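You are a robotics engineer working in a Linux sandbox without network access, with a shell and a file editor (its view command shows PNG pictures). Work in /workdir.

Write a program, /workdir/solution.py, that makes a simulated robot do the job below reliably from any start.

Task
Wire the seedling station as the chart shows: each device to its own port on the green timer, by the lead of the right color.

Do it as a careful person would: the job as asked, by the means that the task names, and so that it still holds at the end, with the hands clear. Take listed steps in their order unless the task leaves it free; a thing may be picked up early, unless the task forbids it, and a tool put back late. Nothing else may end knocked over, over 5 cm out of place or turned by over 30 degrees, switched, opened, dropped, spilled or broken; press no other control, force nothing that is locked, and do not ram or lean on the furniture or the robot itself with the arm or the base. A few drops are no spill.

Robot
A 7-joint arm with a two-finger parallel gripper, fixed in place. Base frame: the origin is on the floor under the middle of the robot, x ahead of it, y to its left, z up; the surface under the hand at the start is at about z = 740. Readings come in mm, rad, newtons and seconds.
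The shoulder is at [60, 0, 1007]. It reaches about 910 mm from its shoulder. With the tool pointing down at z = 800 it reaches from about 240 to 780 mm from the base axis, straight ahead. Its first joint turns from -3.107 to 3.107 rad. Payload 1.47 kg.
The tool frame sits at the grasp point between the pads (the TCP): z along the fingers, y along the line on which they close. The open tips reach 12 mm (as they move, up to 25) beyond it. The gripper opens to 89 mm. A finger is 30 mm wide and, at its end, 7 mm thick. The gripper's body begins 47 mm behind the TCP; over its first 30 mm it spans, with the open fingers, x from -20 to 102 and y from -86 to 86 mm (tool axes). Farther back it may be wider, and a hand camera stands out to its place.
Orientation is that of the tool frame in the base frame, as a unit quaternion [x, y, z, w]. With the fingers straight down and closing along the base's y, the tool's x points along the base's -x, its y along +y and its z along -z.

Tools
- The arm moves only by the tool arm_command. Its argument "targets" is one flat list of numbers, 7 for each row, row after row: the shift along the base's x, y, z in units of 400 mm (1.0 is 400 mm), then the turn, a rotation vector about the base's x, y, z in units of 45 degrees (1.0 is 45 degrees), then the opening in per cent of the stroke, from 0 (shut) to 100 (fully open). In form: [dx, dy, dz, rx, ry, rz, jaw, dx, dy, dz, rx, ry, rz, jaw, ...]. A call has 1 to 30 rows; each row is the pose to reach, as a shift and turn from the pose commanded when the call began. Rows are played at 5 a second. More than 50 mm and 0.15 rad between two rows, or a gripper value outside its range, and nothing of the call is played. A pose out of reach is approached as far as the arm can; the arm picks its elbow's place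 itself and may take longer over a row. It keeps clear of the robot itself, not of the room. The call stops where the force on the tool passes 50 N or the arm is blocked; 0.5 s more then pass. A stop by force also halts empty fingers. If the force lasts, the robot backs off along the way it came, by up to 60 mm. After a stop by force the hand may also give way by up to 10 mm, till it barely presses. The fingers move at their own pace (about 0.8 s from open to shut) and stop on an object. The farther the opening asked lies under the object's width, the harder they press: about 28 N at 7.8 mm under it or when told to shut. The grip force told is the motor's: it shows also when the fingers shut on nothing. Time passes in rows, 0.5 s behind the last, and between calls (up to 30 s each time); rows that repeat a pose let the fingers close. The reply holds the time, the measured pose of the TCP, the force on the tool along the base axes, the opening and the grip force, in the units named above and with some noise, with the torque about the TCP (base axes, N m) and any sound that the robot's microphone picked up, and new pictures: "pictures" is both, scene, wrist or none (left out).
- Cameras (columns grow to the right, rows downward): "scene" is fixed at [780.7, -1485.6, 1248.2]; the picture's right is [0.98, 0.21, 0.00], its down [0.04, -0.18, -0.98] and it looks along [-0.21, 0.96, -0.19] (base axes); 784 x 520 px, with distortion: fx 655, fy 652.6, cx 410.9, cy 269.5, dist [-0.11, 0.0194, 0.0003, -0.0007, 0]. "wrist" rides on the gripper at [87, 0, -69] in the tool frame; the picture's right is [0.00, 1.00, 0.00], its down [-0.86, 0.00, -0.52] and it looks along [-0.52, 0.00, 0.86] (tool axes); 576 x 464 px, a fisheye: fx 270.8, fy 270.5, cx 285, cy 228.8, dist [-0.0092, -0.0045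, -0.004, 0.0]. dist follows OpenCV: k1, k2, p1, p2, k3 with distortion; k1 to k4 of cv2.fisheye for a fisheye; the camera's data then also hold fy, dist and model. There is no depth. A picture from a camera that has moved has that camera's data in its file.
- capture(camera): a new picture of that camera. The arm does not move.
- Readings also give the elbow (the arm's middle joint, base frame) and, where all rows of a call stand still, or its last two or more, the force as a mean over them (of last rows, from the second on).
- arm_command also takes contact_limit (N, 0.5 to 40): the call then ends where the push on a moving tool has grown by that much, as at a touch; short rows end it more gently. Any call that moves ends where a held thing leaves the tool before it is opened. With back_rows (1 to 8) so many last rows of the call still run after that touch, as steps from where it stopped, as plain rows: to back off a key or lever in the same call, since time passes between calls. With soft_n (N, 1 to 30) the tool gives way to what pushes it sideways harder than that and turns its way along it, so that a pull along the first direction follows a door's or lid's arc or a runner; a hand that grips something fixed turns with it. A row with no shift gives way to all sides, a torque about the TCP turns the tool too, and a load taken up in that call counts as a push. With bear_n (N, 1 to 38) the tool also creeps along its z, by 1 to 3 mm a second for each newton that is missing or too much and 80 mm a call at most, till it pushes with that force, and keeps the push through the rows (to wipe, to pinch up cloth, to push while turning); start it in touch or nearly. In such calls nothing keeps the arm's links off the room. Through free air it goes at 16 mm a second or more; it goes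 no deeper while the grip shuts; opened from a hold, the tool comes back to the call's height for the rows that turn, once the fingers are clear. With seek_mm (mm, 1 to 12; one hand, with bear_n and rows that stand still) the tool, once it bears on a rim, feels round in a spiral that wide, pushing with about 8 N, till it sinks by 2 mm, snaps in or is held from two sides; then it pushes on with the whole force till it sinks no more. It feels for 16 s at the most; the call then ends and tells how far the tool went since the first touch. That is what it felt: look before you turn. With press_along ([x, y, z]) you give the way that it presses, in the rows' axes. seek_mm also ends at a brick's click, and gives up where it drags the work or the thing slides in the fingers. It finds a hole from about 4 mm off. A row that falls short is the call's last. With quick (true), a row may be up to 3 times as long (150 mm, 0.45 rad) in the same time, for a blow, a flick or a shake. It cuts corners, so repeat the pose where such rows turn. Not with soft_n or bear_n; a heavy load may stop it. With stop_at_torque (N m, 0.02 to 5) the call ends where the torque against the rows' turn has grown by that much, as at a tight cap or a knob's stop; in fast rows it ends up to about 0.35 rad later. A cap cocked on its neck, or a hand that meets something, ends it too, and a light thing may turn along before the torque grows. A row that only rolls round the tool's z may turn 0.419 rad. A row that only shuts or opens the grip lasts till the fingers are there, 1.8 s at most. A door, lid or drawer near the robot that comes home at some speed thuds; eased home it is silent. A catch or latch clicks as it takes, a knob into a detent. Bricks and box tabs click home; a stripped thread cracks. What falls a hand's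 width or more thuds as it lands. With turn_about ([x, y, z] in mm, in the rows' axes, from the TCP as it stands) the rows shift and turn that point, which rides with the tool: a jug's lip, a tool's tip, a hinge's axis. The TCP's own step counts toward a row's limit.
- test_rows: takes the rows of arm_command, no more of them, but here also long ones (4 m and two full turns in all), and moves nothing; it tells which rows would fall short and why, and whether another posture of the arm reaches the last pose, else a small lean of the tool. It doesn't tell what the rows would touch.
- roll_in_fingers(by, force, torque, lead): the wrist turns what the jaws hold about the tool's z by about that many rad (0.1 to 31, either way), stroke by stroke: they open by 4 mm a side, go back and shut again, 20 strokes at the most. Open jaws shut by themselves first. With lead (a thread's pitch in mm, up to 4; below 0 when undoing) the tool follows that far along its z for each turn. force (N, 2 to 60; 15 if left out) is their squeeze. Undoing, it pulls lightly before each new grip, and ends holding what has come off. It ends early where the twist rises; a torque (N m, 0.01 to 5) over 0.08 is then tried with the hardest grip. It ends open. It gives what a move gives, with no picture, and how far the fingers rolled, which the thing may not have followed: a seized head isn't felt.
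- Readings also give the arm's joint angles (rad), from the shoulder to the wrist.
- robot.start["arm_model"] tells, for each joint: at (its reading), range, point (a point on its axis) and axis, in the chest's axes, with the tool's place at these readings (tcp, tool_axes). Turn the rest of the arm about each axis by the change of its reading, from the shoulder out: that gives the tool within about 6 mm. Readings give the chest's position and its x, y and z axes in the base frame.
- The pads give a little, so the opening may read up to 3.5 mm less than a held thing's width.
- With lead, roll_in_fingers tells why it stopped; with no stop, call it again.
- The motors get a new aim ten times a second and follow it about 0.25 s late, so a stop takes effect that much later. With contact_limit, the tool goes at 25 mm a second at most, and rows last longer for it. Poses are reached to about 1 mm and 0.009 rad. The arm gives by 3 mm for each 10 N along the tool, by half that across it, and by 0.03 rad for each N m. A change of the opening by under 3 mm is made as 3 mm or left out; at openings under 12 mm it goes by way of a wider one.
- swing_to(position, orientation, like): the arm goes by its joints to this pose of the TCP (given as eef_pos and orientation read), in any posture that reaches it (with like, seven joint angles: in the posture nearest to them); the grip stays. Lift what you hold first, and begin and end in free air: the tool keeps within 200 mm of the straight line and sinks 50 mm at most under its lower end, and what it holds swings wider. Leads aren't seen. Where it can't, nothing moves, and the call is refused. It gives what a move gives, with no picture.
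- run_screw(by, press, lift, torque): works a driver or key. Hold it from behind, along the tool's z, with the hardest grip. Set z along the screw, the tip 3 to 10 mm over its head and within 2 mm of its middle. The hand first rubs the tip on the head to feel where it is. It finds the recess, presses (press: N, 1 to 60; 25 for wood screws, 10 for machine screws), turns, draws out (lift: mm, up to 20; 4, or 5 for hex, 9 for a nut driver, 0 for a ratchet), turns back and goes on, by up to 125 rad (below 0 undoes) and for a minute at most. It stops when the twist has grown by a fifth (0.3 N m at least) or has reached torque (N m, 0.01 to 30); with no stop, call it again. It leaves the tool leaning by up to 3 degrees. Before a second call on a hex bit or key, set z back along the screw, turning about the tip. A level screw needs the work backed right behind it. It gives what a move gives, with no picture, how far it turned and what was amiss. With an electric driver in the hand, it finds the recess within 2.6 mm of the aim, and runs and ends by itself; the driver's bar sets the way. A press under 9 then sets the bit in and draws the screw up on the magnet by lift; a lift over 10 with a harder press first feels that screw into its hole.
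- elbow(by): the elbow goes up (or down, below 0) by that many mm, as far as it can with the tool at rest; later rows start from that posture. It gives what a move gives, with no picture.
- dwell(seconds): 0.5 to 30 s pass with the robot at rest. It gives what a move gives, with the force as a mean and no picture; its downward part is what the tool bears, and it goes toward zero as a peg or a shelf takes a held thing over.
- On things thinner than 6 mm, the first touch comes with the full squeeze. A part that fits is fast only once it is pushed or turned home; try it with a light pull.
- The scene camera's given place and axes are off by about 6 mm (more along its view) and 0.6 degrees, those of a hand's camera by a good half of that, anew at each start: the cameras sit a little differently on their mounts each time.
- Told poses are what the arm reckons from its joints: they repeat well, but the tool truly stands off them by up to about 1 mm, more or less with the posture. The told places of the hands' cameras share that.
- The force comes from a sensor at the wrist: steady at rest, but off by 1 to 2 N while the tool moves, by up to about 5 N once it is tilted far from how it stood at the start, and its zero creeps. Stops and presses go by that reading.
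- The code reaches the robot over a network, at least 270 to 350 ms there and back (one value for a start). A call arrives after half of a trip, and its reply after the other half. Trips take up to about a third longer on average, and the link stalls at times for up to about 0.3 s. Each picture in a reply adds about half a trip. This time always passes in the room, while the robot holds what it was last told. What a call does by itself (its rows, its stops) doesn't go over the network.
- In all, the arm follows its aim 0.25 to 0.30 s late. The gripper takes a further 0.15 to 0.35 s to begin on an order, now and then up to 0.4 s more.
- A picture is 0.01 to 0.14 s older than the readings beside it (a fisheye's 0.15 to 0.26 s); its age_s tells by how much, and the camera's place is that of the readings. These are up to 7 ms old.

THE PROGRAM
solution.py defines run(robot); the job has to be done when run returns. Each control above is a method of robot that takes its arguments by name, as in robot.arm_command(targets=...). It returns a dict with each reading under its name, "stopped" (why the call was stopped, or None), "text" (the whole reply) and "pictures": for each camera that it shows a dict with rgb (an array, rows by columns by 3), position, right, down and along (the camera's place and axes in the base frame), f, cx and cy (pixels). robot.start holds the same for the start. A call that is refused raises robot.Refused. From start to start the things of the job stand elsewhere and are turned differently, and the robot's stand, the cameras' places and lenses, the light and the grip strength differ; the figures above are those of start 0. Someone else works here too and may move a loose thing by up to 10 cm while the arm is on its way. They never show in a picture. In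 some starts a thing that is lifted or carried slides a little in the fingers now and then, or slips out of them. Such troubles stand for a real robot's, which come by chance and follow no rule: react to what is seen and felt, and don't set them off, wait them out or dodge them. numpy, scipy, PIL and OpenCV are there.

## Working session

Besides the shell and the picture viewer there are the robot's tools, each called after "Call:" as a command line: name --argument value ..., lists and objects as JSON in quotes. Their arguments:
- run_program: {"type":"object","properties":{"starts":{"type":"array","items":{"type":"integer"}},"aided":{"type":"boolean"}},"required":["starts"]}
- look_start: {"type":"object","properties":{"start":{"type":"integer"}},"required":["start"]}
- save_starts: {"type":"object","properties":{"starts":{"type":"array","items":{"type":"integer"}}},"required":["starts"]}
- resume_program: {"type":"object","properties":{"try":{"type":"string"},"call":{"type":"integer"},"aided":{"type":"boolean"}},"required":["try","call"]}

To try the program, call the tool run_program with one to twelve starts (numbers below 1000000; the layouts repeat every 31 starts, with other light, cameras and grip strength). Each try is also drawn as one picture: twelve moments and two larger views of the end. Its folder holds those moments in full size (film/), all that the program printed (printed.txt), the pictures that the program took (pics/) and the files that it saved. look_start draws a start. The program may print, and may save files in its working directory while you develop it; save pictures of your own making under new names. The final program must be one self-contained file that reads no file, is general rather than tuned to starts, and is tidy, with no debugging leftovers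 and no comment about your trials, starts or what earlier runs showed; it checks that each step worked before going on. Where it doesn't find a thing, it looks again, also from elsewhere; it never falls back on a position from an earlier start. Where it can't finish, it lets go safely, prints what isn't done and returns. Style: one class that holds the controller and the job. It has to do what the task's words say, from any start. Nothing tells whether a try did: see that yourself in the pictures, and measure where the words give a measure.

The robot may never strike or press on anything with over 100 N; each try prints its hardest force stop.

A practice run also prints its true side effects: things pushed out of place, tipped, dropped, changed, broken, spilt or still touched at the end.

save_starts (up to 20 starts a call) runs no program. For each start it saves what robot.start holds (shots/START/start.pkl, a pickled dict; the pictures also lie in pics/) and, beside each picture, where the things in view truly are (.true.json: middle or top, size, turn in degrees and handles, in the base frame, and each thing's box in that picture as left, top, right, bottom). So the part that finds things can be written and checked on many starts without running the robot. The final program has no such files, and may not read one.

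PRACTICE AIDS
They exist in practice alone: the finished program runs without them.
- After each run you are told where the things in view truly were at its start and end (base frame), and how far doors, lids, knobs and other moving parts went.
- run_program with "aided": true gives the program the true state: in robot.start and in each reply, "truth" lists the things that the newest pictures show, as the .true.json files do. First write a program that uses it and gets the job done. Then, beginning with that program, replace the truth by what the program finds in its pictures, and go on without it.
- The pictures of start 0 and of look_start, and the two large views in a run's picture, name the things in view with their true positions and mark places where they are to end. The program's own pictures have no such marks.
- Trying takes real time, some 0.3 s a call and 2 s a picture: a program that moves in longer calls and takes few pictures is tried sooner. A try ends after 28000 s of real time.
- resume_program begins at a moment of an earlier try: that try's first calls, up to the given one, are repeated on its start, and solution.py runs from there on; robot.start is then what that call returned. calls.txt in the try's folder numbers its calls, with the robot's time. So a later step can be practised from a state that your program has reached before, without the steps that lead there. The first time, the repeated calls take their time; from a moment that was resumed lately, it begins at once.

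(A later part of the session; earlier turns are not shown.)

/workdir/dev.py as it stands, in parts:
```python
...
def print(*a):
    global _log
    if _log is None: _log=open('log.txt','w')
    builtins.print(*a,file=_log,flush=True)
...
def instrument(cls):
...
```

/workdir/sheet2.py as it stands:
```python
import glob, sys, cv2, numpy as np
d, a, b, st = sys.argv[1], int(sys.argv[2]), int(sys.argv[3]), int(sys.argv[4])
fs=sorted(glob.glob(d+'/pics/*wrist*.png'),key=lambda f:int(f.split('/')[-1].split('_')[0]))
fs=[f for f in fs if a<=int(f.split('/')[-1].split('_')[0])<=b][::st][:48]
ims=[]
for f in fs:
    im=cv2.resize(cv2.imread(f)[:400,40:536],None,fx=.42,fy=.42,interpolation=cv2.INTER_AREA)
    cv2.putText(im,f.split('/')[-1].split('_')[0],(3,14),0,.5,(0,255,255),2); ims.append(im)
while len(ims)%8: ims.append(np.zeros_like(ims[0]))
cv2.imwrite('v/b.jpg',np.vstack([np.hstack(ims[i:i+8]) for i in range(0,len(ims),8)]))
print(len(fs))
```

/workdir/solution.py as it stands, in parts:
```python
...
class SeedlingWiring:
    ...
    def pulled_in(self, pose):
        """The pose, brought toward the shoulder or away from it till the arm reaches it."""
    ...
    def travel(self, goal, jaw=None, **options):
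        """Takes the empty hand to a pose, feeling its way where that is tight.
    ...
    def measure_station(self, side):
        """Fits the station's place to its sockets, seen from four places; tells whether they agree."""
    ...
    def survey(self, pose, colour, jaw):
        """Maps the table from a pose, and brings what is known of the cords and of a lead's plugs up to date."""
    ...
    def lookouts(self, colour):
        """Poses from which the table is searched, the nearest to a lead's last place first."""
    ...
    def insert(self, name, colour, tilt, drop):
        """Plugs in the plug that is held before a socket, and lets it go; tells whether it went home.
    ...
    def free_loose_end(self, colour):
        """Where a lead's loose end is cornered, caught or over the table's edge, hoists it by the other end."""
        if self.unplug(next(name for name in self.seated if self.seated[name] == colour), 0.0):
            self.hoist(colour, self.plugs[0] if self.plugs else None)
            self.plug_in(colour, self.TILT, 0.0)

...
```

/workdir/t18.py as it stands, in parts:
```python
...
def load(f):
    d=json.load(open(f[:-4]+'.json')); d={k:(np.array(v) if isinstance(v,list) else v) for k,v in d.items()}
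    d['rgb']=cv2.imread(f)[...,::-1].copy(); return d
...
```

```bash
cd /workdir && sed -n 760,1346p solution.py | head -c 29000
```

```text
    # ------------------------------------------------------------------ choosing a grip

    def tip_height(self, pose, jaw):
        """The grip point's height when, turned as in a pose, the finger tips touch the table."""
        slope = abs(self.tool_turn(pose).as_matrix()[2])
        return slope @ [15, jaw / 2 + 7, self.TIP_DEPTH - self.GRIP_DEPTH]

    def grip_pose(self, point, turn, jaw, lift):
        """The pose of a grip with the tips that far off the table, and the hand's room on the way to it."""
        pose = np.r_[point, 0, turn]
        pose[2] = self.tip_height(pose, jaw) + lift
        way = (pose, self.backed(pose, self.HOVER / 2), self.backed(pose, self.HOVER))
        room = np.inf if all(map(self.in_reach, way[::2])) else 0.0
        for step in way:
            room = room and min(room, self.clearance(step, jaw))
        return pose, room

    def direct_pose(self, place, jaw=28.0, lift=1.2):
        """The best way to hold a plug (u, v, yaw) for plugging it in, as (cost, pose), or None."""
        point = place[:2] - self.SETBACK * self.heading(place[2])
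        for tilt in (self.TILT, self.TILT + 5, self.TILT - 5):
            pose, room = self.grip_pose(point, (place[2], tilt, 0), jaw, lift)
            if room > 5:
                return abs(tilt - self.TILT) / 10 + 10 / room, pose
        return None

    def footprint(self, point, yaw, jaw):
        """Points of the table, a mm apart, over which the fingers land and shut."""
        along = self.heading(yaw)
        local = self.grid(np.arange(-16, 17), np.arange(-jaw / 2 - 7.5, jaw / 2 + 8), [0]).reshape(-1, 3)[:, :2]
        return point + local @ [along, [-along[1], along[0]]]

    def clutter(self, table, plug, point, yaw, jaw):
        """What else lies under the fingers at a plug, in sq. mm: flat on the table, and as high as the plug."""
        points = self.footprint(point, yaw, jaw)
        distance = self.outline(table.eye, plug.place, points)
        taken, thick = (self.on_map(layer, points) > 0.6 for layer in (table.taken, table.thick))
        across = self.on_map(table.taken - table.colours[plug.colour], points) > 0.8
        return (taken & (distance > 3.5)).sum(), (thick & (distance > 3.5)).sum() + (across & (distance < -3)).sum()

    def new_grip(self, kind, plug, pose, jaw, cost, leash=0.0):
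        """A grip, whose cost includes the way to it and its earlier failures."""
        change = self.backed(self.wound(pose), self.HOVER) - self.aim()
        way = np.hypot(*change[:2]) + 0.5 * abs(change[3:]).sum()
        cost += min(way / 20, 1.2 + way / 600)
        for failed, weight in self.failures:
            apart, askew = np.hypot(*(pose - failed.pose)[:2]), abs(self.wrap(2 * (pose - failed.pose)[3])) / 2
            if failed.kind == kind and (apart < 35 if kind == "cord" else apart < 12 and askew < 20):
                cost += weight
        return SimpleNamespace(kind=kind, plug=plug, pose=pose, jaw=jaw, cost=cost, leash=leash, way=None)

    def direct_grips(self, table, plug):
        """Grips from which a plug can go straight into a socket. The tips stay above cords that lie by it."""
        point = plug.place[:2] - self.SETBACK * self.heading(plug.place[2])
        for jaw in (32.0, 26.0, 21.0) if plug.match > 0.62 else ():
            flat, high = self.clutter(table, plug, point, plug.place[2], jaw)
            found = high < 15 and self.direct_pose(plug.place, jaw, 1.2 if flat < 8 else 4.8)
            if found:
                cost = found[0] + (32 - jaw) / 12 + 0.8 * (flat >= 8) + 5 * (0.85 - plug.match)
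                yield self.new_grip("direct", plug, found[1], jaw, cost)

    def plug_grips(self, table, plug, thorough):
        """Grips that serve only to move a plug: by one end, askew, or leaning away from the station."""
        leans = sorted((abs(tilt) / 30 + abs(roll) / 10, tilt, roll)
                       for tilt, roll in product(range(-24, 25, 6), repeat=2))
        holds = [(0, 0), (0, -25), (0, 25), (0, -50), (0, 50), (-18, 0), (18, 0)]
        for (shift, skew), back in product(holds, (0, 180)) if plug.match > 0.6 else ():
            point = plug.place[:2] + shift * self.heading(plug.place[2])
            yaw, jaw = plug.place[2] + skew + back, 26.0 + abs(skew) / 2
            flat, high = self.clutter(table, plug, point, yaw, jaw)
            for cost, tilt, roll in leans if high < (60 if thorough else 15) else ():
                if abs(roll) + abs(skew) / 4 + 12 * (flat >= 8) > 25:
                    continue
                pose, room = self.grip_pose(point, (yaw, tilt, roll), jaw, 0.8 if flat < 8 else 4.5)
                if room > (3 if thorough else 6):
                    cost += 4 + abs(skew) / 25 + abs(shift) / 15 + high / 20 + (flat >= 8) + 12 / room
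                    yield self.new_grip("plug", plug, pose, jaw, cost)
                    break

    def cord_grips(self, table, plugs, thorough):
        """Grips on a cord, by which its plugs can be drawn into the open."""
        colour = plugs[0].colour
        bits = self.find_cord(table, colour)
        leashes = self.along_cord(colour, [plug.place[:2] for plug in plugs], bits[:, :2])
        for bit, index, leash in zip(bits, leashes.argmin(0), leashes.min(0)):
            aloft = any(np.hypot(*(bit[:2] - tail)) < 70 for tail in self.tails(colour))
            if aloft or not 50 < leash < self.lead_length(colour) - 120:
                continue
            for skew, lean in product((0, -35, 35), (0, 10, 20)):
                jaw = 22.0 + abs(skew) / 2.5
                points = self.footprint(bit[:2], bit[2] + skew, jaw)
                beside = abs((points - bit[:2]) @ self.heading(bit[2] + 90)) > 7
                clutter = (self.on_map(table.taken, points[beside]) > 0.6).sum()
                options = []
                for back, tilt in product((0, 180), {lean, -lean}) if clutter < (150 if thorough else 12) else ():
                    pose, room = self.grip_pose(bit[:2], (bit[2] + skew + back, tilt, 0), jaw, 0.0)
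                    if room > 6:
                        cost = 6 + abs(leash - 70) / 100 + abs(skew) / 30 + lean / 10 + 12 / room + clutter / 30
                        options.append(self.new_grip("cord", plugs[index], pose, jaw, cost, leash))
                yield from options
                if options:
                    break

    def rakes(self, plug, others):
        """Ways to slide a plug out of a corner, with the shut fingers slanting down beyond it or onto its top."""
        for turn, roll in product(range(0, 360, 10), (30, -30, 45, -45)) if plug.match > 0.6 else ():
            askew = abs(self.wrap(2 * turn)) / 2
            if askew > 40:
                continue
            yaw = plug.place[2] + turn
            outward = self.heading(yaw - np.sign(roll) * 90)
            end = plug.place + np.r_[60 * outward, 0]
            if end[0] < self.BENCH[0] + 60 or any(np.hypot(*(end - other.place)[:2]) < 40 for other in others):
                continue
            for beyond, lift in ((21 + askew / 5, 8), (14 + askew / 5, 13), (6, 16)):
                pose, room = self.grip_pose(plug.place[:2] - beyond * outward, (yaw, 0, roll), 0.0, lift)
                goal = self.shifted(pose, *70 * outward)
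                if room > 3 and self.room_along([pose, goal], 0.0) > 3:
                    cost = 6 + lift / 4 + askew / 30 + 8 / room + 3 * (not self.direct_pose(end))
                    grip = self.new_grip("rake", plug, pose, 0.0, cost)
                    grip.way = [goal]
                    yield grip
                    break

    def choose_grip(self, table, colour, thorough):
        """The best grip on a lead, with the way to move it unless it serves to plug it in; or None."""
        plugs = list(self.plugs)
        guess = len(plugs) < self.loose_ends(colour) and self.hidden_plug(colour)
        if guess and (thorough or (guess.place[0] > 30 and abs(guess.place[1]) < 325)):
            plugs.append(guess)
        grips = [grip for plug in plugs for grip in self.direct_grips(table, plug)]
        stuck = [plug for plug in plugs if not any(grip.plug is plug and grip.cost < 6 for grip in grips)]
        helps = [grip for plug in stuck for grip in self.plug_grips(table, plug, thorough)]
        # A plug that only its cord can draw out of a corner comes first, while that cord lies in the open.
        cornered = [plug for plug in stuck if not self.direct_pose(plug.place)
                    and not any(grip.plug is plug for grip in helps)]
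        for grip in grips:
            grip.cost += 2.5 * any(abs(plug.place[1]) < abs(grip.plug.place[1]) for plug in plugs)
            grip.cost += max(0, 16 - 4 * self.drags) * any(plug is not grip.plug for plug in cornered)
        if stuck and min([grip.cost for grip in grips], default=np.inf) > 8.5:
            helps += self.cord_grips(table, plugs, thorough)
            for plug, kind in product(stuck, ("plug", "cord")):
                alike = [grip for grip in helps if grip.plug is plug and grip.kind == kind]
                if alike:
                    grip = min(alike, key=lambda grip: grip.cost)
                    cost, grip.way = self.plan_drag(grip, [other for other in plugs if other is not plug])
                    grip.cost += cost
                    grips += [grip] if grip.way else []
            for plug in stuck:
                grips += self.rakes(plug, [other for other in plugs if other is not plug])
        return next(filter(self.has_exit, sorted(grips, key=lambda grip: grip.cost)), None)

    def has_exit(self, grip):
        """Whether there is a free way between the lane and the place above a grip."""
        hover = self.backed(self.wound(grip.pose), self.HOVER)
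        lane = self.pulled_in(self.in_lane(np.r_[hover[:2], 170, hover[3], 0, 0]))
        return any(self.room_along([hover, *way], grip.jaw) > 3
                   for way in self.routes(hover, lane, (110, 170, 230), None))

    def trail(self, start, goals, place, leash):
        """Where a plug (u, v, yaw) ends that trails behind the hand, and how much it rubs along the station."""
        places, rubs = np.tile(place[:2], (len(goals), 1)), np.zeros(len(goals))
        for share in np.linspace(0, 1, 21)[1:]:
            cord = places - (start[:2] + share * (goals - start[:2])) + 1e-6
            places = places - cord * np.maximum(0, 1 - leash / np.linalg.norm(cord, axis=1))[:, None]
            rubs += np.maximum(0, 20 - self.distance_to(self.SOLIDS, np.c_[places, np.full(len(places), 5)]))
        if leash:
            return np.c_[places, self.direction(places - goals)], rubs
        yaw = place[2] + self.wrap(2 * (start[3] - place[2])) / 2
        return np.c_[places, np.full(len(places), yaw)], rubs

    def plan_drag(self, grip, others):
        """How to move a grip so that its plug, and the lead's other one, lie in the open: (cost, way)."""
        start, place, colour = self.wound(grip.pose), grip.plug.place, grip.plug.colour
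        goals = self.grid(np.arange(-200, 130, 25), np.arange(-550, 551, 25), [0]).reshape(-1, 3)[:, :2]
        lengths = np.linalg.norm(goals - start[:2], axis=1)
        keep = (lengths > 30) & (lengths < 300)
        for tail in self.tails(colour):
            slack = max(np.hypot(*(start[:2] - tail)) + 20, self.lead_length(colour) - grip.leash - 130)
            keep &= np.linalg.norm(goals - tail, axis=1) < slack
        goals, lengths = goals[keep], lengths[keep]

        span = place[:2] - start[:2]
        ends, rubs = self.trail(start, goals, place, min(grip.leash, 1.1 * np.hypot(*span)))
        turns = self.wrap(ends[:, 2] - self.direction(span)) * (grip.leash > 0)
        cords = np.vstack([(1e4, 0), *(self.cords[other] for other in self.CHART if other != colour)])
        own = np.vstack([(1e4, 0), self.cords[colour]])
        costs = (lengths / 200 + rubs / 60 + abs(turns) / 90
                 + np.maximum(0, 30 - cdist(ends[:, :2], cords).min(1)) / 12
                 + np.maximum(0, 25 - cdist(ends[:, :2], own).min(1)) / 12 * (grip.leash == 0)
                 + np.maximum(0, 25 - cdist((goals + start[:2]) / 2, cords).min(1)) / 30
                 + np.maximum(0, 45 - np.linalg.norm(ends[:, :2] - place[:2], axis=1)) / 10
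                 + np.maximum(0, self.BENCH[0] + 75 - ends[:, 0]) / 8
                 + np.maximum(0, abs(ends[:, 1]) - 520) / 8)
        outcomes = [ends]
        for other in others:
            # A lead is stiff: held near its bend, it moves as a whole, and its plugs close up.
            whole = grip.leash > 0.2 * self.lead_length(colour)
            reach = 1.05 * np.hypot(*(other.place[:2] - start[:2]))
            outcomes.append(self.trail(start, goals, other.place, reach)[0] if whole
                            else np.tile(other.place, (len(goals), 1)))
            gaps = np.linalg.norm((outcomes[-1] - ends)[:, :2], axis=1)
            across = self.heading((self.direction(span) if grip.leash else place[2]) + 90)
            toward = (goals - start[:2]) @ across * np.sign((other.place - place)[:2] @ across)
            costs += np.maximum(0, (30 if whole else 55) - gaps) / 6 + np.maximum(0, toward) / 50

        @lru_cache(maxsize=None)
        def is_cornered(*cell):
            return not self.direct_pose(np.multiply(cell, (8, 8, 12)))

        best = (np.inf, None)
        lifted = self.backed(start, max(0.0, self.DRAG_HEIGHT - start[2]))
        errors = np.array([(0, 0, 0), (20, 0, 15), (20, 0, -15), (0, 20, 0), (0, -20, 0)])
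        for i in np.argsort(costs):
            if costs[i] >= best[0]:
                break
            goal = self.within_stops(np.r_[goals[i], lifted[2], start[3] + turns[i], start[4], 0], 0)
            cost = costs[i] + sum(weight * is_cornered(*np.round(end / (8, 8, 12)))
                                  for weight, outcome in zip((1.2, 0.6), outcomes) for end in outcome[i] + errors)
            halfway = np.r_[(lifted[:4] + goal[:4]) / 2, lifted[4:]]
            way = [lifted, halfway, goal, self.shifted(goal, dh=8 - goal[2])]
            if cost < best[0] and self.room_along(way, 32.0) > min(6, self.clearance(lifted, 32.0) - 1):
                best = (cost, way[:3])
        return best

    # ------------------------------------------------------------------ handling

    def holds(self, kind):
        """Whether the opening fits a kind of grip. A direct grip may be on a plug's sides or on its edges."""
        widths = {"direct": [(14.0, 17.5), (21.3, 23.3)], "plug": [(6.0, 30.0)], "cord": [(0.6, 10.0)]}[kind]
        return any(low < self.reply["opening"] < high for low, high in widths)

    def lookouts(self, colour):
        """Poses from which the table is searched, the nearest to a lead's last place first."""
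        hint = self.last_seen.get(colour, [0, 400 * np.sign(self.SOCKETS[self.CHART[colour][0]])])
        spots = [(0, 420, 190), (0, -420, 190), (-60, 180, 170), (-60, -180, 170), (110, 450, 210), (110, -450, 210)]
        spots.sort(key=lambda spot: np.hypot(*np.subtract(spot[:2], hint)) + 3 * max(spot[0], 0))
        for u, v, h in spots:
            bearing, now = self.bearing((u, v)), self.aim()
            side = 1 if now[3] - self.bearing(now) < 180 else -1
            yield self.pulled_in([u, v, h, bearing + side * (20 if side * v < 0 or abs(v) < 300 else 8), 0, 0])

    def find_grip(self, colour):
        """Looks for a lead, then again from just above the best grip on it; None if there is none."""
        self.plugs, self.cords[colour] = [], np.zeros((0, 2))
        for thorough in (False, True):
            for lookout in self.lookouts(colour):
                self.straighten_arm()
                grip = self.choose_grip(self.survey(lookout, colour, self.STROKE), colour, thorough)
                for _ in range(5):
                    if not grip:
                        break
                    table = self.survey(self.backed(grip.pose, self.HOVER), colour, grip.jaw)
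                    earlier, grip = grip, self.choose_grip(table, colour, thorough)
                    if grip and self.is_ready(grip):
                        return grip
                    self.failures.append((earlier, 1.5))
        return None

    def is_ready(self, grip):
        """Whether the hand stands right above a grip that it has just seen well."""
        change = self.backed(self.wound(grip.pose, slack=14), self.HOVER) - self.aim()
        seen = grip.kind == "cord" or (grip.plug.fresh and (grip.plug.sure > 0.08 or grip.kind != "direct"))
        return seen and np.hypot(*change[:2]) < 25 and abs(change[3:]).sum() < 30

    def lower(self, pose):
        """Eases the fingers down to a pose, or to just over what they touch; tells how far above it they are."""
        if not self.move(pose, step=4, contact_limit=3.5):
            self.move(self.shifted(self.aim(), dh=0.8))
        return self.measured()[2] - pose[2]

    def take(self, grip):
        """Lowers the fingers round a plug or a cord and shuts them; tells whether they hold it."""
        pose = self.wound(grip.pose, slack=14)
        self.raise_elbow()
        if not self.move(self.backed(pose, self.HOVER - 10), self.backed(pose, 26), jaw=grip.jaw, rest=1):
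            return False
        if grip.kind == "cord":
            landed = self.lower(self.shifted(pose, dh=-3)) < 6.5
        else:
            landed = self.lower(pose) + pose[2] < self.tip_height(pose, grip.jaw) + 8
        if landed:
            self.move(jaw=0, rest=3)
        return landed and self.holds(grip.kind)

    def rake(self, grip):
        """Sets the shut fingers on a plug and slides it along; tells whether they went all the way."""
        pose = self.wound(grip.pose, slack=14)
        self.raise_elbow()
        landed = (self.move(self.backed(pose, self.HOVER - 10), self.shifted(pose, dh=14), jaw=0, rest=1)
                  and self.lower(self.shifted(pose, dh=-2)) < 12)
        sunk = self.shifted(self.aim(), dh=-1.5)
        return landed and self.move(sunk, sunk + grip.way[0] - grip.pose, step=8, contact_limit=15)

    def let_go(self, jaw=30.0):
        """Opens the fingers and draws them up, high enough for any loop of cord to slip off them."""
        if self.jaw < jaw:
            self.move(jaw=jaw, rest=2)
        low = self.aim()
        clear = self.pulled_in(self.backed(low, self.HOVER))
        tops = [self.within_stops(self.pulled_in(np.r_[self.backed(low, height - low[2])[:4], 0, 0]), 15)
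                for height in (240, 160) if height > clear[2]]
        way = [clear, *[top for top in tops if self.room_along([clear, top], jaw) > 5][:1]]
        for opening in (self.jaw, 10.0, 45.0):
            self.move(*way, jaw=opening, step=15, contact_limit=4)
            if "force" not in (self.reply["stopped"] or ""):
                break
            self.move(clear, self.backed(low, 30), step=15, contact_limit=10)

    def haul(self, way, limit):
        """Takes what is held along a way; tells whether it got there. If the cord catches, it gives it slack."""
        passed = [self.aim()]
        for pose in way:
            self.raise_elbow()
            arrived = self.move(pose, step=25, contact_limit=limit)
            if not arrived and "left the tool" in self.reply["text"] and self.holds("direct"):
                arrived = self.move(pose, step=25, contact_limit=limit)
            if not arrived:
                back = next((p for p in passed[::-1] if np.linalg.norm((p - self.aim())[:3]) > 40), passed[0])
                share = min(1.0, 50 / (np.linalg.norm((back - self.aim())[:3]) + 1e-6))
                self.move(self.aim() + share * (back - self.aim()), step=15)
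                return False
            passed.append(pose)
        return True

    def hoist(self, colour, other=None):
        """Lifts a whole lead by the held plug, so that it comes free of all else, and lets it down in the open.

        If the lead's other plug is given, the hand rises over it, so as not to tow it along the station.
        """
        start, top = self.backed(self.aim(), 100), self.lead_length(colour) + 20
        over = other.place[:2] if other else start[:2]
        v, yaw = 440 * np.sign(over[1]), 360.0 * round(start[3] / 360)
        stops = [start, (*over, top, yaw, 45, 0), (30, v, top, yaw, 45, 0), (30, v, top - 80, yaw, 45, 0),
                 (self.LANE, 0.9 * v, 100, yaw, start[4], 0)]
        way = np.vstack([start, *(np.linspace(a, b, 4)[1:] for a, b in zip(stops, stops[1:]))])
        self.haul([self.within_stops(self.pulled_in(pose), 10) for pose in way], 8)
        self.last_seen[colour] = np.array([30.0, v])

    def set_down(self):
        """Lowers what the fingers hold onto the table, right below."""
        pose = self.aim()
        pose[2] = self.tip_height(pose, 30.0) + 1.5
        if self.reply["opening"] > 0.6 and self.room_along([self.aim(), pose], 30.0) > 2:
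            self.move(pose, step=8, contact_limit=3.5)

    def lay_aside(self, colour, tilt):
        """Lays the held plug, which is level at that tilt, on a bare spot of the table, and keeps hold of it."""
        self.move(self.within_stops(np.r_[self.aim()[:4], tilt, 0], 0), contact_limit=6)
        self.survey(None, colour, 0)
        plug = SimpleNamespace(place=self.aim()[[0, 1, 3]], colour=colour)
        way = self.plan_drag(SimpleNamespace(pose=self.aim(), plug=plug, leash=0.0), [])[1]
        arrived = bool(way) and self.haul(way, 6)
        self.set_down()
        return arrived

    def grip_anew(self):
        """Lets the plug in the fingers settle flat on the table, and grips it again."""
        pose, jaw = self.aim(), self.reply["opening"] + 5
        pose[2] = self.tip_height(pose, jaw) + 1.2
        self.move(jaw=jaw, rest=2)
        landed = self.lower(pose) < 6
        self.move(jaw=0, rest=3)
        return landed and self.holds("direct")

    def push_home(self, home, limit):
        """Pushes the held plug straight in, the harder the more way it makes, till it clicks.

        Tells whether it clicked, whether it did so without jumping home, where the hand got,
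        how much way it made, and how far above the socket's middle the push acted.
        """
        zero = self.wrench()
        self.move(self.shifted(home, du=-14), self.shifted(home, du=-3), step=3, contact_limit=3.5)
        clicked = "snap" in self.reply["text"]
        self.move(rest=2)
        depths, pushes, moments = [self.measured()[0]], 1e-6, 0.0
        for _ in range(16):
            (force, torque), now = self.wrench() - zero, self.measured()
            arm = self.backed(now, self.GRIP_DEPTH)[:3] - [0, now[1], self.SOCKET_HEIGHT]
            pushes, moments = pushes + force[0] ** 2, moments + force[0] * (torque + np.cross(arm, force))[1]
            depths.append(now[0])
            if clicked or -force[0] > min(limit, 14 + 7 * (now[0] - depths[0])) or now[0] > home[0] + 5:
                break
            step = np.r_[2.5, 0.35 * force[1], 0.6 + 0.35 * force[2], 0.8 * (home - now)[3:]]
            arrived = self.move(self.aim() + step, rest=2, pressing=True)
            clicked = "snap" in self.reply["text"]
            if not (arrived or clicked):
                break
        self.move(np.r_[self.measured()[:3], home[3:]], step=8, rest=2)
        return SimpleNamespace(clicked=clicked, pinched=-force[0] > 20 and now[0] - depths[-2] < 1.2, place=now,
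                               way=now[0] - depths[0], height=np.clip(moments / pushes, -12, 12))

    def home_pose(self, name, tilt, drop=0.0):
        """The hand's pose with a plug home in a socket, whose axis lies that far under the grip point.

        The hand rolls about the plug where the last joint would else go the long way round and wind the cord up.
        """
        yaw = 360.0 * round(self.aim()[3] / 360)
        for roll in np.arange(0.0, 31.0, 2) * (-1 if yaw else 1):
            cos, sin = drop * self.heading(roll)
            pose = np.array([-15 - self.SETBACK, self.SOCKETS[name] - sin, self.SOCKET_HEIGHT + cos, yaw, tilt, roll])
            if self.within_stops(pose, 5)[3] == yaw:
                break
        return pose

    def carry(self, front, colour):
        """Carries the held plug to a pose before a socket, higher each time that its lead catches."""
        lane = self.INNER_LANE if self.tails(colour) else self.LANE
        for heights in ((70, 110, 170), (170,), (250,)):
            if self.haul(self.route(front, heights, lane)[1], 7) or not self.holds("direct"):
                return self.holds("direct")
        return False

    def insert(self, name, colour, tilt, drop):
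        """Plugs in the plug that is held before a socket, and lets it go; tells whether it went home.

        A plug that has slid in the fingers stalls. If its pin is on the rim, the hand shifts it and tilts it
        a little; if the pin jams in the hole, the hand tilts it about the pin's tip.
        """
        rim = np.inf
        for limit in (32, 32, 32, 36, 40, 40):
            home = self.home_pose(name, tilt, drop)
            self.move(self.shifted(home, du=-20), step=8, rest=3)
            if not self.holds("direct"):
                break
            push = self.push_home(home, limit)
            if push.clicked:
                self.seated[name], self.pinched[name] = colour, push.pinched
                self.let_go(self.reply["opening"] + 11)
                return True
            self.move(self.shifted(self.aim(), du=-16), step=5, contact_limit=30)
            rim, drop = min(rim, push.place[0]), drop + push.place[2] - home[2]
            if push.way < 0.6 and push.place[0] < rim + 1.5:
                turn, drop = -push.height, drop - push.height
            else:
                turn = 8 * np.sign(push.height - 0.5)
            for share in (1.0, 0.7, 0.4, 0.0):
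                turned = tilt + share * turn, drop - share * self.PIN_REACH * np.radians(turn)
                if self.clearance(self.shifted(self.home_pose(name, *turned), du=-2), self.PLUG_WIDTH) > 1:
                    break
            tilt, drop = turned
        self.move(self.shifted(self.aim(), du=-20), step=8, contact_limit=10)
        return False

    def plug_in(self, colour, tilt, drop):
        """Takes the held plug to the nearer of its free sockets and plugs it in, or else lays it down.

        The plug is level at that tilt, and its axis lies that far under the grip point.
        """
        free = [name for name in self.CHART[colour] if name not in self.seated]
        name = min(free, key=lambda name: abs(self.SOCKETS[name] - self.aim()[1]))
        for last_try in (False, True):
            arrived = self.carry(self.shifted(self.home_pose(name, tilt, drop), du=-26), colour)
            if arrived and self.insert(name, colour, tilt, drop):
                return True
            self.last_seen[colour] = self.aim()[:2]
            if not (self.holds("plug") and self.lay_aside(colour, tilt) and arrived and not last_try
                    and self.grip_anew()):
                break
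            tilt, drop = self.seat_in_hand()
        self.let_go()
        return False

    def seat_in_hand(self):
        """The tilt and drop of a plug that has just been gripped on the table."""
        held = self.measured()
        return held[4], held[2] - max(self.PLUG_WIDTH, self.reply["opening"]) / 2

    def unplug(self, name, gap):
        """Draws a plug that stands out by that gap from its socket; tells whether the hand has it."""
        self.straighten_arm()
        self.travel(self.pulled_in([self.INNER_LANE, self.SOCKETS[name], 150, 0, self.TILT, 0]), jaw=30.0)
        pose = self.shifted(self.home_pose(name, self.TILT), du=-gap)
        self.move(self.within_stops(self.backed(pose, self.HOVER), 5), self.backed(pose, 30))
        self.lower(pose)
        if np.linalg.norm((self.measured() - pose)[:3]) < 3:
            self.move(jaw=0, rest=3)
        if self.jaw == 0 and self.holds("direct"):
            self.move(self.shifted(self.aim(), du=-24), step=2, contact_limit=40)
            if self.holds("direct") and self.measured()[0] < pose[0] - 20:
                del self.seated[name]
                return True
        self.let_go()
        return False

    def reseat(self, name, colour, gap):
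        """Draws out a plug that isn't home, and plugs it in anew."""
        if self.unplug(name, gap) and not self.insert(name, colour, self.TILT, 0.0):
            self.lay_aside(colour, self.TILT)
            self.let_go()

    def free_loose_end(self, colour):
        """Where a lead's loose end is cornered, caught or over the table's edge, hoists it by the other end."""
        if self.unplug(next(name for name in self.seated if self.seated[name] == colour), 0.0):
            self.hoist(colour, self.plugs[0] if self.plugs else None)
            self.plug_in(colour, self.TILT, 0.0)

    # ------------------------------------------------------------------ the job

    def plug_ends(self, colour):
        "
```

```bash
cd /workdir && sed -n '/# -* the job/,$p' solution.py; cat dev.py | head -60; ls parts; python sheet2.py runs/038_start529 180 480 2
```

```text
    # ------------------------------------------------------------------ the job

    def plug_ends(self, colour):
        """Gets the loose ends of a lead into the open and plugs them in, till that has failed too often."""
        self.failures, self.drags, misses = [], 0, 0
        for _ in range(10):
            grip = misses < 2 and self.loose_ends(colour) and self.find_grip(colour)
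            if not grip:
                break
            if grip.kind == "rake":
                self.failures.append((grip, 2.0 if self.rake(grip) else 4.0))
                self.let_go(0.0)
            elif not self.take(grip):
                self.failures.append((grip, 4.0))
                self.let_go(grip.jaw)
            elif grip.kind == "direct":
                tilt, drop = self.seat_in_hand()
                if self.crossers(colour):
                    self.hoist(colour)
                misses = 0 if self.plug_in(colour, tilt, drop) else misses + 1
            else:
                self.drags += 1
                self.failures.append((grip, 1.5 if self.haul(grip.way, 6) else 4.0))
                self.set_down()
                self.let_go()

    def wire(self, colour):
        """Plugs in a lead. A shorter one that lies across it comes first, as it would else be towed along."""
        if self.loose_ends(colour) == 2:
            self.plugs = []
            self.straighten_arm()
            self.survey(next(self.lookouts(colour)), colour, self.STROKE)
            for other in self.crossers(colour):
                if self.lead_length(other) < self.lead_length(colour) - 50:
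                    self.wire(other)
        for last_try in (False, False, True):
            self.plug_ends(colour)
            if self.loose_ends(colour) != 1 or last_try:
                break
            self.free_loose_end(colour)

    def inspect(self):
        """Looks down on each plug that was put in. Forgets those that are gone, and reseats those not home."""
        gaps = dict.fromkeys(self.seated, np.inf)
        self.straighten_arm()
        for v in (130, -130, *(self.SOCKETS[name] + 30 for name in self.seated)):
            names = [name for name in gaps if gaps[name] > 2.5 and abs(self.SOCKETS[name] - v) < 110]
            if names:
                view = self.look(self.pulled_in([-118, v, 110, 180, 0, 0]), jaw=30.0)
                for name in names:
                    gaps[name] = min(gaps[name], self.plug_gap(view, name, self.seated[name]))
        faults = {name: self.seated[name] for name in gaps if gaps[name] > 2.5 or self.pinched[name]}
        for name, colour in faults.items():
            self.last_seen[colour] = np.array([self.LANE, self.SOCKETS[name]])
            if gaps[name] < np.inf:
                self.reseat(name, colour, max(gaps[name], 2.0))
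            else:
                del self.seated[name]
        return not faults

    def wire_all(self):
        """Goes over the leads till each plug is seen to be in, three times at the most, and takes the hand away."""
        for _ in range(3):
            for colour in self.CHART:
                self.wire(colour)
            if self.inspect() and len(self.seated) == len(self.SOCKETS):
                break
        self.travel(self.pulled_in(np.r_[self.LANE, self.aim()[1], 260, self.aim()[3], 0, 0]))

    def work(self):
        try:
            if self.find_station():
                self.wire_all()
            else:
                print("The station was not found.")
        except self.robot.Refused as refusal:
            print(f"The robot refused a call: {refusal}")
            with suppress(self.robot.Refused):
                if self.jaw == 0:
                    self.set_down()
                self.let_go()
        for colour, ends in self.CHART.items():
            for name in ends:
                if name not in self.seated:
                    print(f"Not done: the {colour} lead is not plugged into the {name} socket.")


def run(robot):
    SeedlingWiring(robot).work()
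import pickle, time, builtins, numpy as np
_log=None
def print(*a):
    global _log
    if _log is None: _log=open('log.txt','w')
    builtins.print(*a,file=_log,flush=True)
class Spy:
    """Logs each call of the robot."""
    def __init__(s,robot):
        s._r=robot; s.start=robot.start; s.Refused=robot.Refused; s.n=0; s.log=[]
    def __getattr__(s,name):
        f=getattr(s._r,name)
        def g(**k):
            o=f(**k); s.n+=1
            extra=[l for l in o['text'].split('\n') if not l.startswith(('chest','elbow','joints allow','t:','eef_pos','orientation','force','mean force','torque','opening','finger_force','joint angles'))]
            job=getattr(s,'job',None)
            if 'eef_pos' in o and job is not None:
                from scipy.spatial.transform import Rotation
                m=job.to_pose(np.array(o['eef_pos']),Rotation.from_quat(o['orientation'])); m[3]=job.wrap(m[3])
                F=job.station_frame()[1].inv().apply(o.get('mean force',o['force']))
                if o.get('pictures') and o.get('truth'):
                    org,fr=job.station_frame()
                    extra.append('TRUE '+' '.join(f"{t['name'][0]}{np.round(fr.inv().apply(np.array(t['centre'])-org)).astype(int).tolist()}/{job.wrap(t['yaw']+90-job.station[2]):.0f}/{t.get('tilt')}".replace(' ','') for t in o['truth'] if t['name'].endswith('plug')))
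                print(f"  #{s.n} {name[:4]} t={o['t']} at={m.round(1).tolist()} F={F.round(1).tolist()} w={o['opening']} q137={o['joint angles'][0]:.1f},{o['joint angles'][2]:.1f},{o['joint angles'][6]:.1f}",'PIC' if o.get('pictures') else '',' | '.join(x[:250] for x in extra))
            else: print(f'  #{s.n} {name}',o['text'][:300])
            return o
        return g
def instrument(cls):
    import sys; sys.modules[cls.__module__].print=print
    class Dev(cls):
        def __init__(s,robot):
            spy=Spy(robot); super().__init__(spy); spy.job=s; s._seen=set(); s._keep=[]
        def view(s,shot=None,station=None,mount=None):
            v=super().view(shot,station,mount)
            if station is None and id(v.shot) not in s._seen:
                s._seen.add(id(v.shot)); s._keep.append(v.shot)
                d=dict(shot=v.shot,station=s.station.copy(),mount=s.mount.copy(),jaw=s.jaw,truth=s.reply.get('truth'),seated=dict(s.seated),pose=s.measured(),reply={k:x for k,x in s.reply.items() if k!='pictures'})
                pickle.dump(d,open(f'view_{s.robot.n:04d}.pkl','wb'))
            return v
        def choose_grip(s,table,colour,*a,**k):
            t=time.process_time(); g=super().choose_grip(table,colour,*a,**k)
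            print('GRIP',colour,'->',g and (colour,g.kind,g.pose.round(1).tolist(),g.jaw,'cost %.1f'%g.cost,'plug',g.plug.place.round(1).tolist(),'m%.2f s%.2f'%(g.plug.match,getattr(g.plug,'sure',0)))+((round(g.leash),'to',g.way[-1][[0,1,3]].round().tolist()) if g.way else ()),'cpu %.1f'%(time.process_time()-t),[p.place.round().tolist()+[round(float(p.match),2)] for p in s.plugs]); return g
    def wrap(name):
        f=getattr(cls,name)
        def g(s,*a,**k):
            print('>>',name); r=f(s,*a,**k); print('<<',name,r.clicked if name=='push_home' else r if isinstance(r,(bool,np.bool_,str,list,dict)) else ''); return r
        setattr(Dev,name,g)
    for n in ('find_station','take','rake','plug_in','push_home','lay_aside','grip_anew','set_down','inspect','reseat','insert','hoist','unplug','free_loose_end'):
        if hasattr(cls,n): wrap(n)
    return Dev
00_head.py
10_motion.py
20_camera.py
30_station.py
40_leads.py
50_grips.py
60_handling.py
70_job.py
99_tail.py
41
```

View /workdir/v/b.jpg

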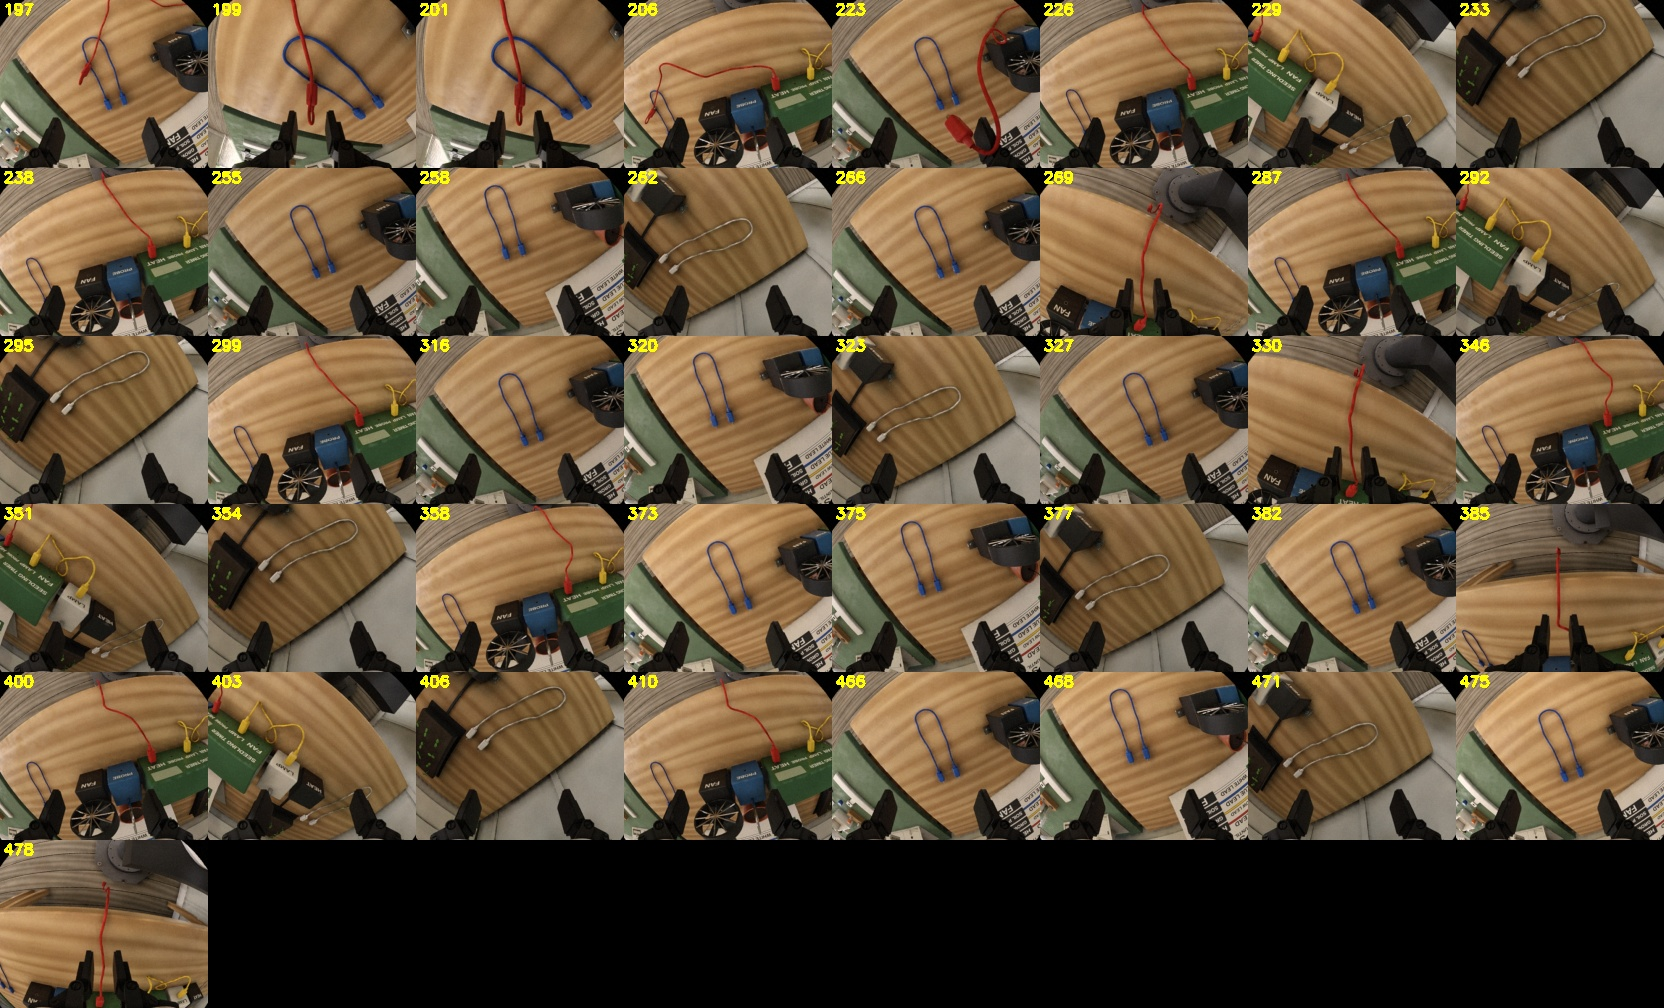

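```bash
cd /workdir && cat res.py; echo ----; cat devsol.py | tail -20; echo ----; ls *.sh 2>/dev/null; for f in *.sh; do echo "== $f"; cat $f; done; echo ----; sed -n 375,450p runs/038_start529/calls.txt | tr '\n' ';'; echo; cat runs/038_start529/pics/410_wrist.json | head -50; ls runs/038_start529/pics | grep -E '^4[0-9][0-9]_wrist.png' | tr '\n' ' '
```

```text
import sys,re,glob
# last TRUE line per run + call count
for d in sys.argv[1:]:
    L=open(d+'/log.txt').read()
    print(d[5:],'calls',re.findall(r'#(\d+) ',L)[-1],'takes',L.count('>> take'),'rakes',L.count('>> rake'),'looks',L.count('GRIP'),'pops',L.count('pop'),'thud',L.count('thud'),'NOTDONE' if 'Not done' in L else '')
----
import sys; sys.path.insert(0,'/workdir')
import job, dev
def run(robot):
    dev.instrument(job.SeedlingWiring)(robot).work()
----
an.sh
br.sh
build.sh
p.sh
== an.sh
# anomalies only
for d in "$@"; do python br.py $d | grep -v -E "^#[0-9]+ x[1-4] \([a-z]+,direct,[^ ]* s[0-9.]+\)  plug_in=True$|^$|^#[0-9]+ x[1-4] \([a-z,]+\[[^ ]* s[^ ]*\) $" | cut -c1-${W:-260} | sed 's/runs\///' | awk '/^==/{printf "\n%s ",$2; next} /^\[.*inspect=True/{sub(/^\[[^]]*\]/,""); printf "%s",$0; next} {printf "\n  %s",$0}'; echo -n " moves=$(python br.py $d | grep -c ',to,')"; done; echo
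== br.sh
# brief log
for d in "$@"; do echo "== $d"; sed -n '/<< find_station/,$p' $d/log.txt | awk '/^  #/{last=$1" "$3; if($0~/stopped|out of reach|heard/ && $0!~/heard: snap/ && !inpush) {s=$0; sub(/q137=[^ ]*/,"",s); sub(/TRUE.*/,"",s); print substr(s,1,190)}; next} /^>> push_home/{inpush=1} /^<< push_home/{inpush=0} /^>>/{next} /^<< (take|push_home) True/{next} /^<< set_down/{next} {sub(/cpu.*/,""); gsub(/\047/,""); print last, substr($0,1,170)}'; done
== build.sh
cd /workdir; cat parts/*.py > job.py
== p.sh
# p.sh run a b [width]
awk -v a=$2 -v b=$3 '/^  #/{n=substr($1,2)+0} n>=a&&n<=b' runs/$1/log.txt | sed -E 's/ t=[0-9.]+//; s/, /,/g; s/; the commanded.*//; s/the force on the tool changed by as much as was asked/touch/; s/ q137=[^ ]*//; s/stops so far: [0-9]+(,the hardest at [0-9]+ N)?//; s/ arm_//; s/^ +//' | cut -c1-${4:-150}
----
375 1012.0 s arm_command;376 1014.1 s arm_command;377 1017.4 s arm_command;378 1022.3 s arm_command;379 1029.3 s arm_command;380 1036.3 s arm_command;381 1039.9 s arm_command;382 1041.5 s arm_command;383 1042.6 s arm_command;384 1043.7 s arm_command;385 1060.0 s arm_command;386 1062.2 s elbow;387 1063.6 s arm_command;388 1064.8 s elbow;389 1066.2 s arm_command;390 1067.6 s arm_command;391 1069.0 s arm_command;392 1072.4 s arm_command;393 1073.5 s arm_command;394 1075.5 s arm_command;395 1077.2 s arm_command;396 1079.5 s arm_command;397 1080.7 s arm_command;398 1082.2 s arm_command;399 1083.7 s arm_command;400 1085.1 s arm_command;401 1086.6 s arm_command;402 1088.1 s arm_command;403 1089.5 s arm_command;404 1091.0 s arm_command;405 1092.4 s arm_command;406 1093.9 s arm_command;407 1095.7 s arm_command;408 1097.4 s arm_command;409 1106.2 s arm_command;410 1108.9 s arm_command;411 1111.1 s arm_command;412 1114.1 s arm_command;413 1118.9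 s arm_command;414 1123.7 s arm_command;415 1125.5 s elbow;416 1127.9 s arm_command;417 1129.6 s elbow;418 1131.4 s arm_command;419 1138.8 s arm_command;420 1140.8 s arm_command;421 1142.7 s elbow;422 1145.1 s arm_command;423 1148.4 s arm_command;424 1150.8 s arm_command;425 1153.4 s arm_command;426 1154.5 s arm_command;427 1156.3 s arm_command;428 1158.1 s arm_command;429 1162.9 s arm_command;430 1164.6 s arm_command;431 1166.3 s arm_command;432 1168.1 s arm_command;433 1169.9 s arm_command;434 1180.2 s arm_command;435 1183.4 s arm_command;436 1186.2 s arm_command;437 1189.2 s arm_command;438 1193.9 s arm_command;439 1195.5 s elbow;440 1199.8 s arm_command;441 1202.8 s arm_command;442 1204.4 s elbow;443 1206.2 s arm_command;444 1213.6 s arm_command;445 1215.7 s arm_command;446 1217.5 s elbow;447 1220.0 s arm_command;448 1222.9 s arm_command;449 1225.0 s arm_command;450 1227.7 s arm_command;
{"position": [296.5, -224.2, 1000.0], "right": [0.3109, 0.9505, -0.0029], "down": [0.8133, -0.2644, 0.5183], "along": [0.4919, -0.1635, -0.8552], "f": 270.8, "cx": 285.0, "cy": 228.8, "fy": 270.5, "dist": [-0.0092, -0.0045, -0.004, 0.0], "model": "fisheye", "age_s": 0.221}400_wrist.png 401_wrist.png 403_wrist.png 404_wrist.png 406_wrist.png 408_wrist.png 410_wrist.png 411_wrist.png 466_wrist.png 467_wrist.png 468_wrist.png 469_wrist.png 471_wrist.png 473_wrist.png 475_wrist.png 477_wrist.png 478_wrist.png 492_wrist.png 493_wrist.png 494_wrist.png 496_wrist.png 497_wrist.png 499_wrist.png 
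```

```bash
cd /workdir && python - <<'E'
import json
for n in (410,411,466,467):
    d=json.load(open(f'runs/038_start529/pics/{n}_wrist.json')); print(n,d['position'])
E
sed -n 355,380p runs/038_start529/calls.txt | tr '\n' ';'
cat > resume529.py <<'E'
import sys; sys.path.insert(0,'/workdir')
import numpy as np, job, dev
def run(robot):
    s=dev.instrument(job.SeedlingWiring)(robot)
    s.station=np.array([439.0,-70.0,0.0])
    s.seated={'timer LAMP':'yellow','grow lamp':'yellow','timer HEAT':'red'}
    s.pinched=dict.fromkeys(s.seated,False)
    s.jaw=s.reply['opening']
    s.travel(s.pulled_in([-100,-60,170,10,5,0]),jaw=89.0)
    dev.print('measured',s.measure_station(-1),s.station,s.mount)
    s.last_seen['red']=np.array([-100.,-300.])
    s.survey(next(s.lookouts('red')),'red',89.0)
    play=s.play
    def shot(path,**o):
        if s.jaw==0: o['pictures']='both'
        return play(path,**o)
    s.play=shot
    s.free_loose_end('red')
    s.play=play
    s.survey(s.pulled_in([-60,-180,170,180,0,0]),'red',89.0)
E
cp resume529.py solution.py
```

```text
410 [296.5, -224.2, 1000.0]
411 [262.6, -269.5, 894.4]
466 [367.4, -445.0, 1020.3]
467 [296.6, -223.2, 1000.1]
355 964.4 s arm_command;356 966.5 s arm_command;357 968.3 s elbow;358 970.7 s arm_command;359 975.3 s arm_command;360 977.4 s elbow;361 978.8 s arm_command;362 981.5 s arm_command;363 982.6 s arm_command;364 984.6 s arm_command;365 985.8 s elbow;366 987.6 s arm_command;367 988.7 s elbow;368 991.0 s arm_command;369 992.5 s arm_command;370 993.5 s arm_command;371 995.2 s arm_command;372 1005.4 s arm_command;373 1008.0 s arm_command;374 1009.6 s arm_command;375 1012.0 s arm_command;376 1014.1 s arm_command;377 1017.4 s arm_command;378 1022.3 s arm_command;379 1029.3 s arm_command;380 1036.3 s arm_command;
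```

Call:
resume_program --try "038_start529" --call 376 --aided true

```text
start 529: the program ran to its end; ended at 1150 s after 43 calls; force stops 0; side effects: none; picture: runs/039_start529/film.png
truly, at the start (base frame, mm): red lead middle [459.0, -385.0, 744.0]; red plug middle [579.0, -301.0, 748.0], turned -109.0 degrees; red plug middle [564.0, -346.0, 748.0], turned -109.0 degrees; yellow lead middle [439.0, 241.0, 743.0]; yellow plug middle [545.0, 265.0, 748.0], turned -79.0 degrees; yellow plug middle [554.0, 218.0, 748.0], turned -79.0 degrees; blue lead middle [431.0, -487.0, 743.0]; blue plug middle [546.0, -485.0, 748.0], turned -101.0 degrees; blue plug middle [536.0, -532.0, 748.0], turned -101.0 degrees; white lead middle [478.0, 329.0, 742.0]; white plug middle [626.0, 317.0, 748.0], turned -94.0 degrees; white plug middle [623.0, 269.0, 748.0], turned -94.0 degrees
truly, at the end (base frame, mm): red lead middle [255.0, -150.0, 632.0]; red plug middle [227.0, -151.0, 376.0], turned -17.0 degrees; red plug middle [424.0, -148.0, 780.0], turned -90.0 degrees; yellow lead middle [391.0, 13.0, 757.0]; yellow plug middle [424.0, 87.0, 780.0], turned -90.0 degrees; yellow plug middle [424.0, -44.0, 780.0], turned -90.0 degrees; blue lead middle [431.0, -487.0, 743.0]; blue plug middle [546.0, -485.0, 748.0], turned -101.0 degrees; blue plug middle [536.0, -532.0, 748.0], turned -101.0 degrees; white lead middle [478.0, 329.0, 742.0]; wiring chart middle [793.0, -260.0, 873.0], turned -78.0 degrees
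```

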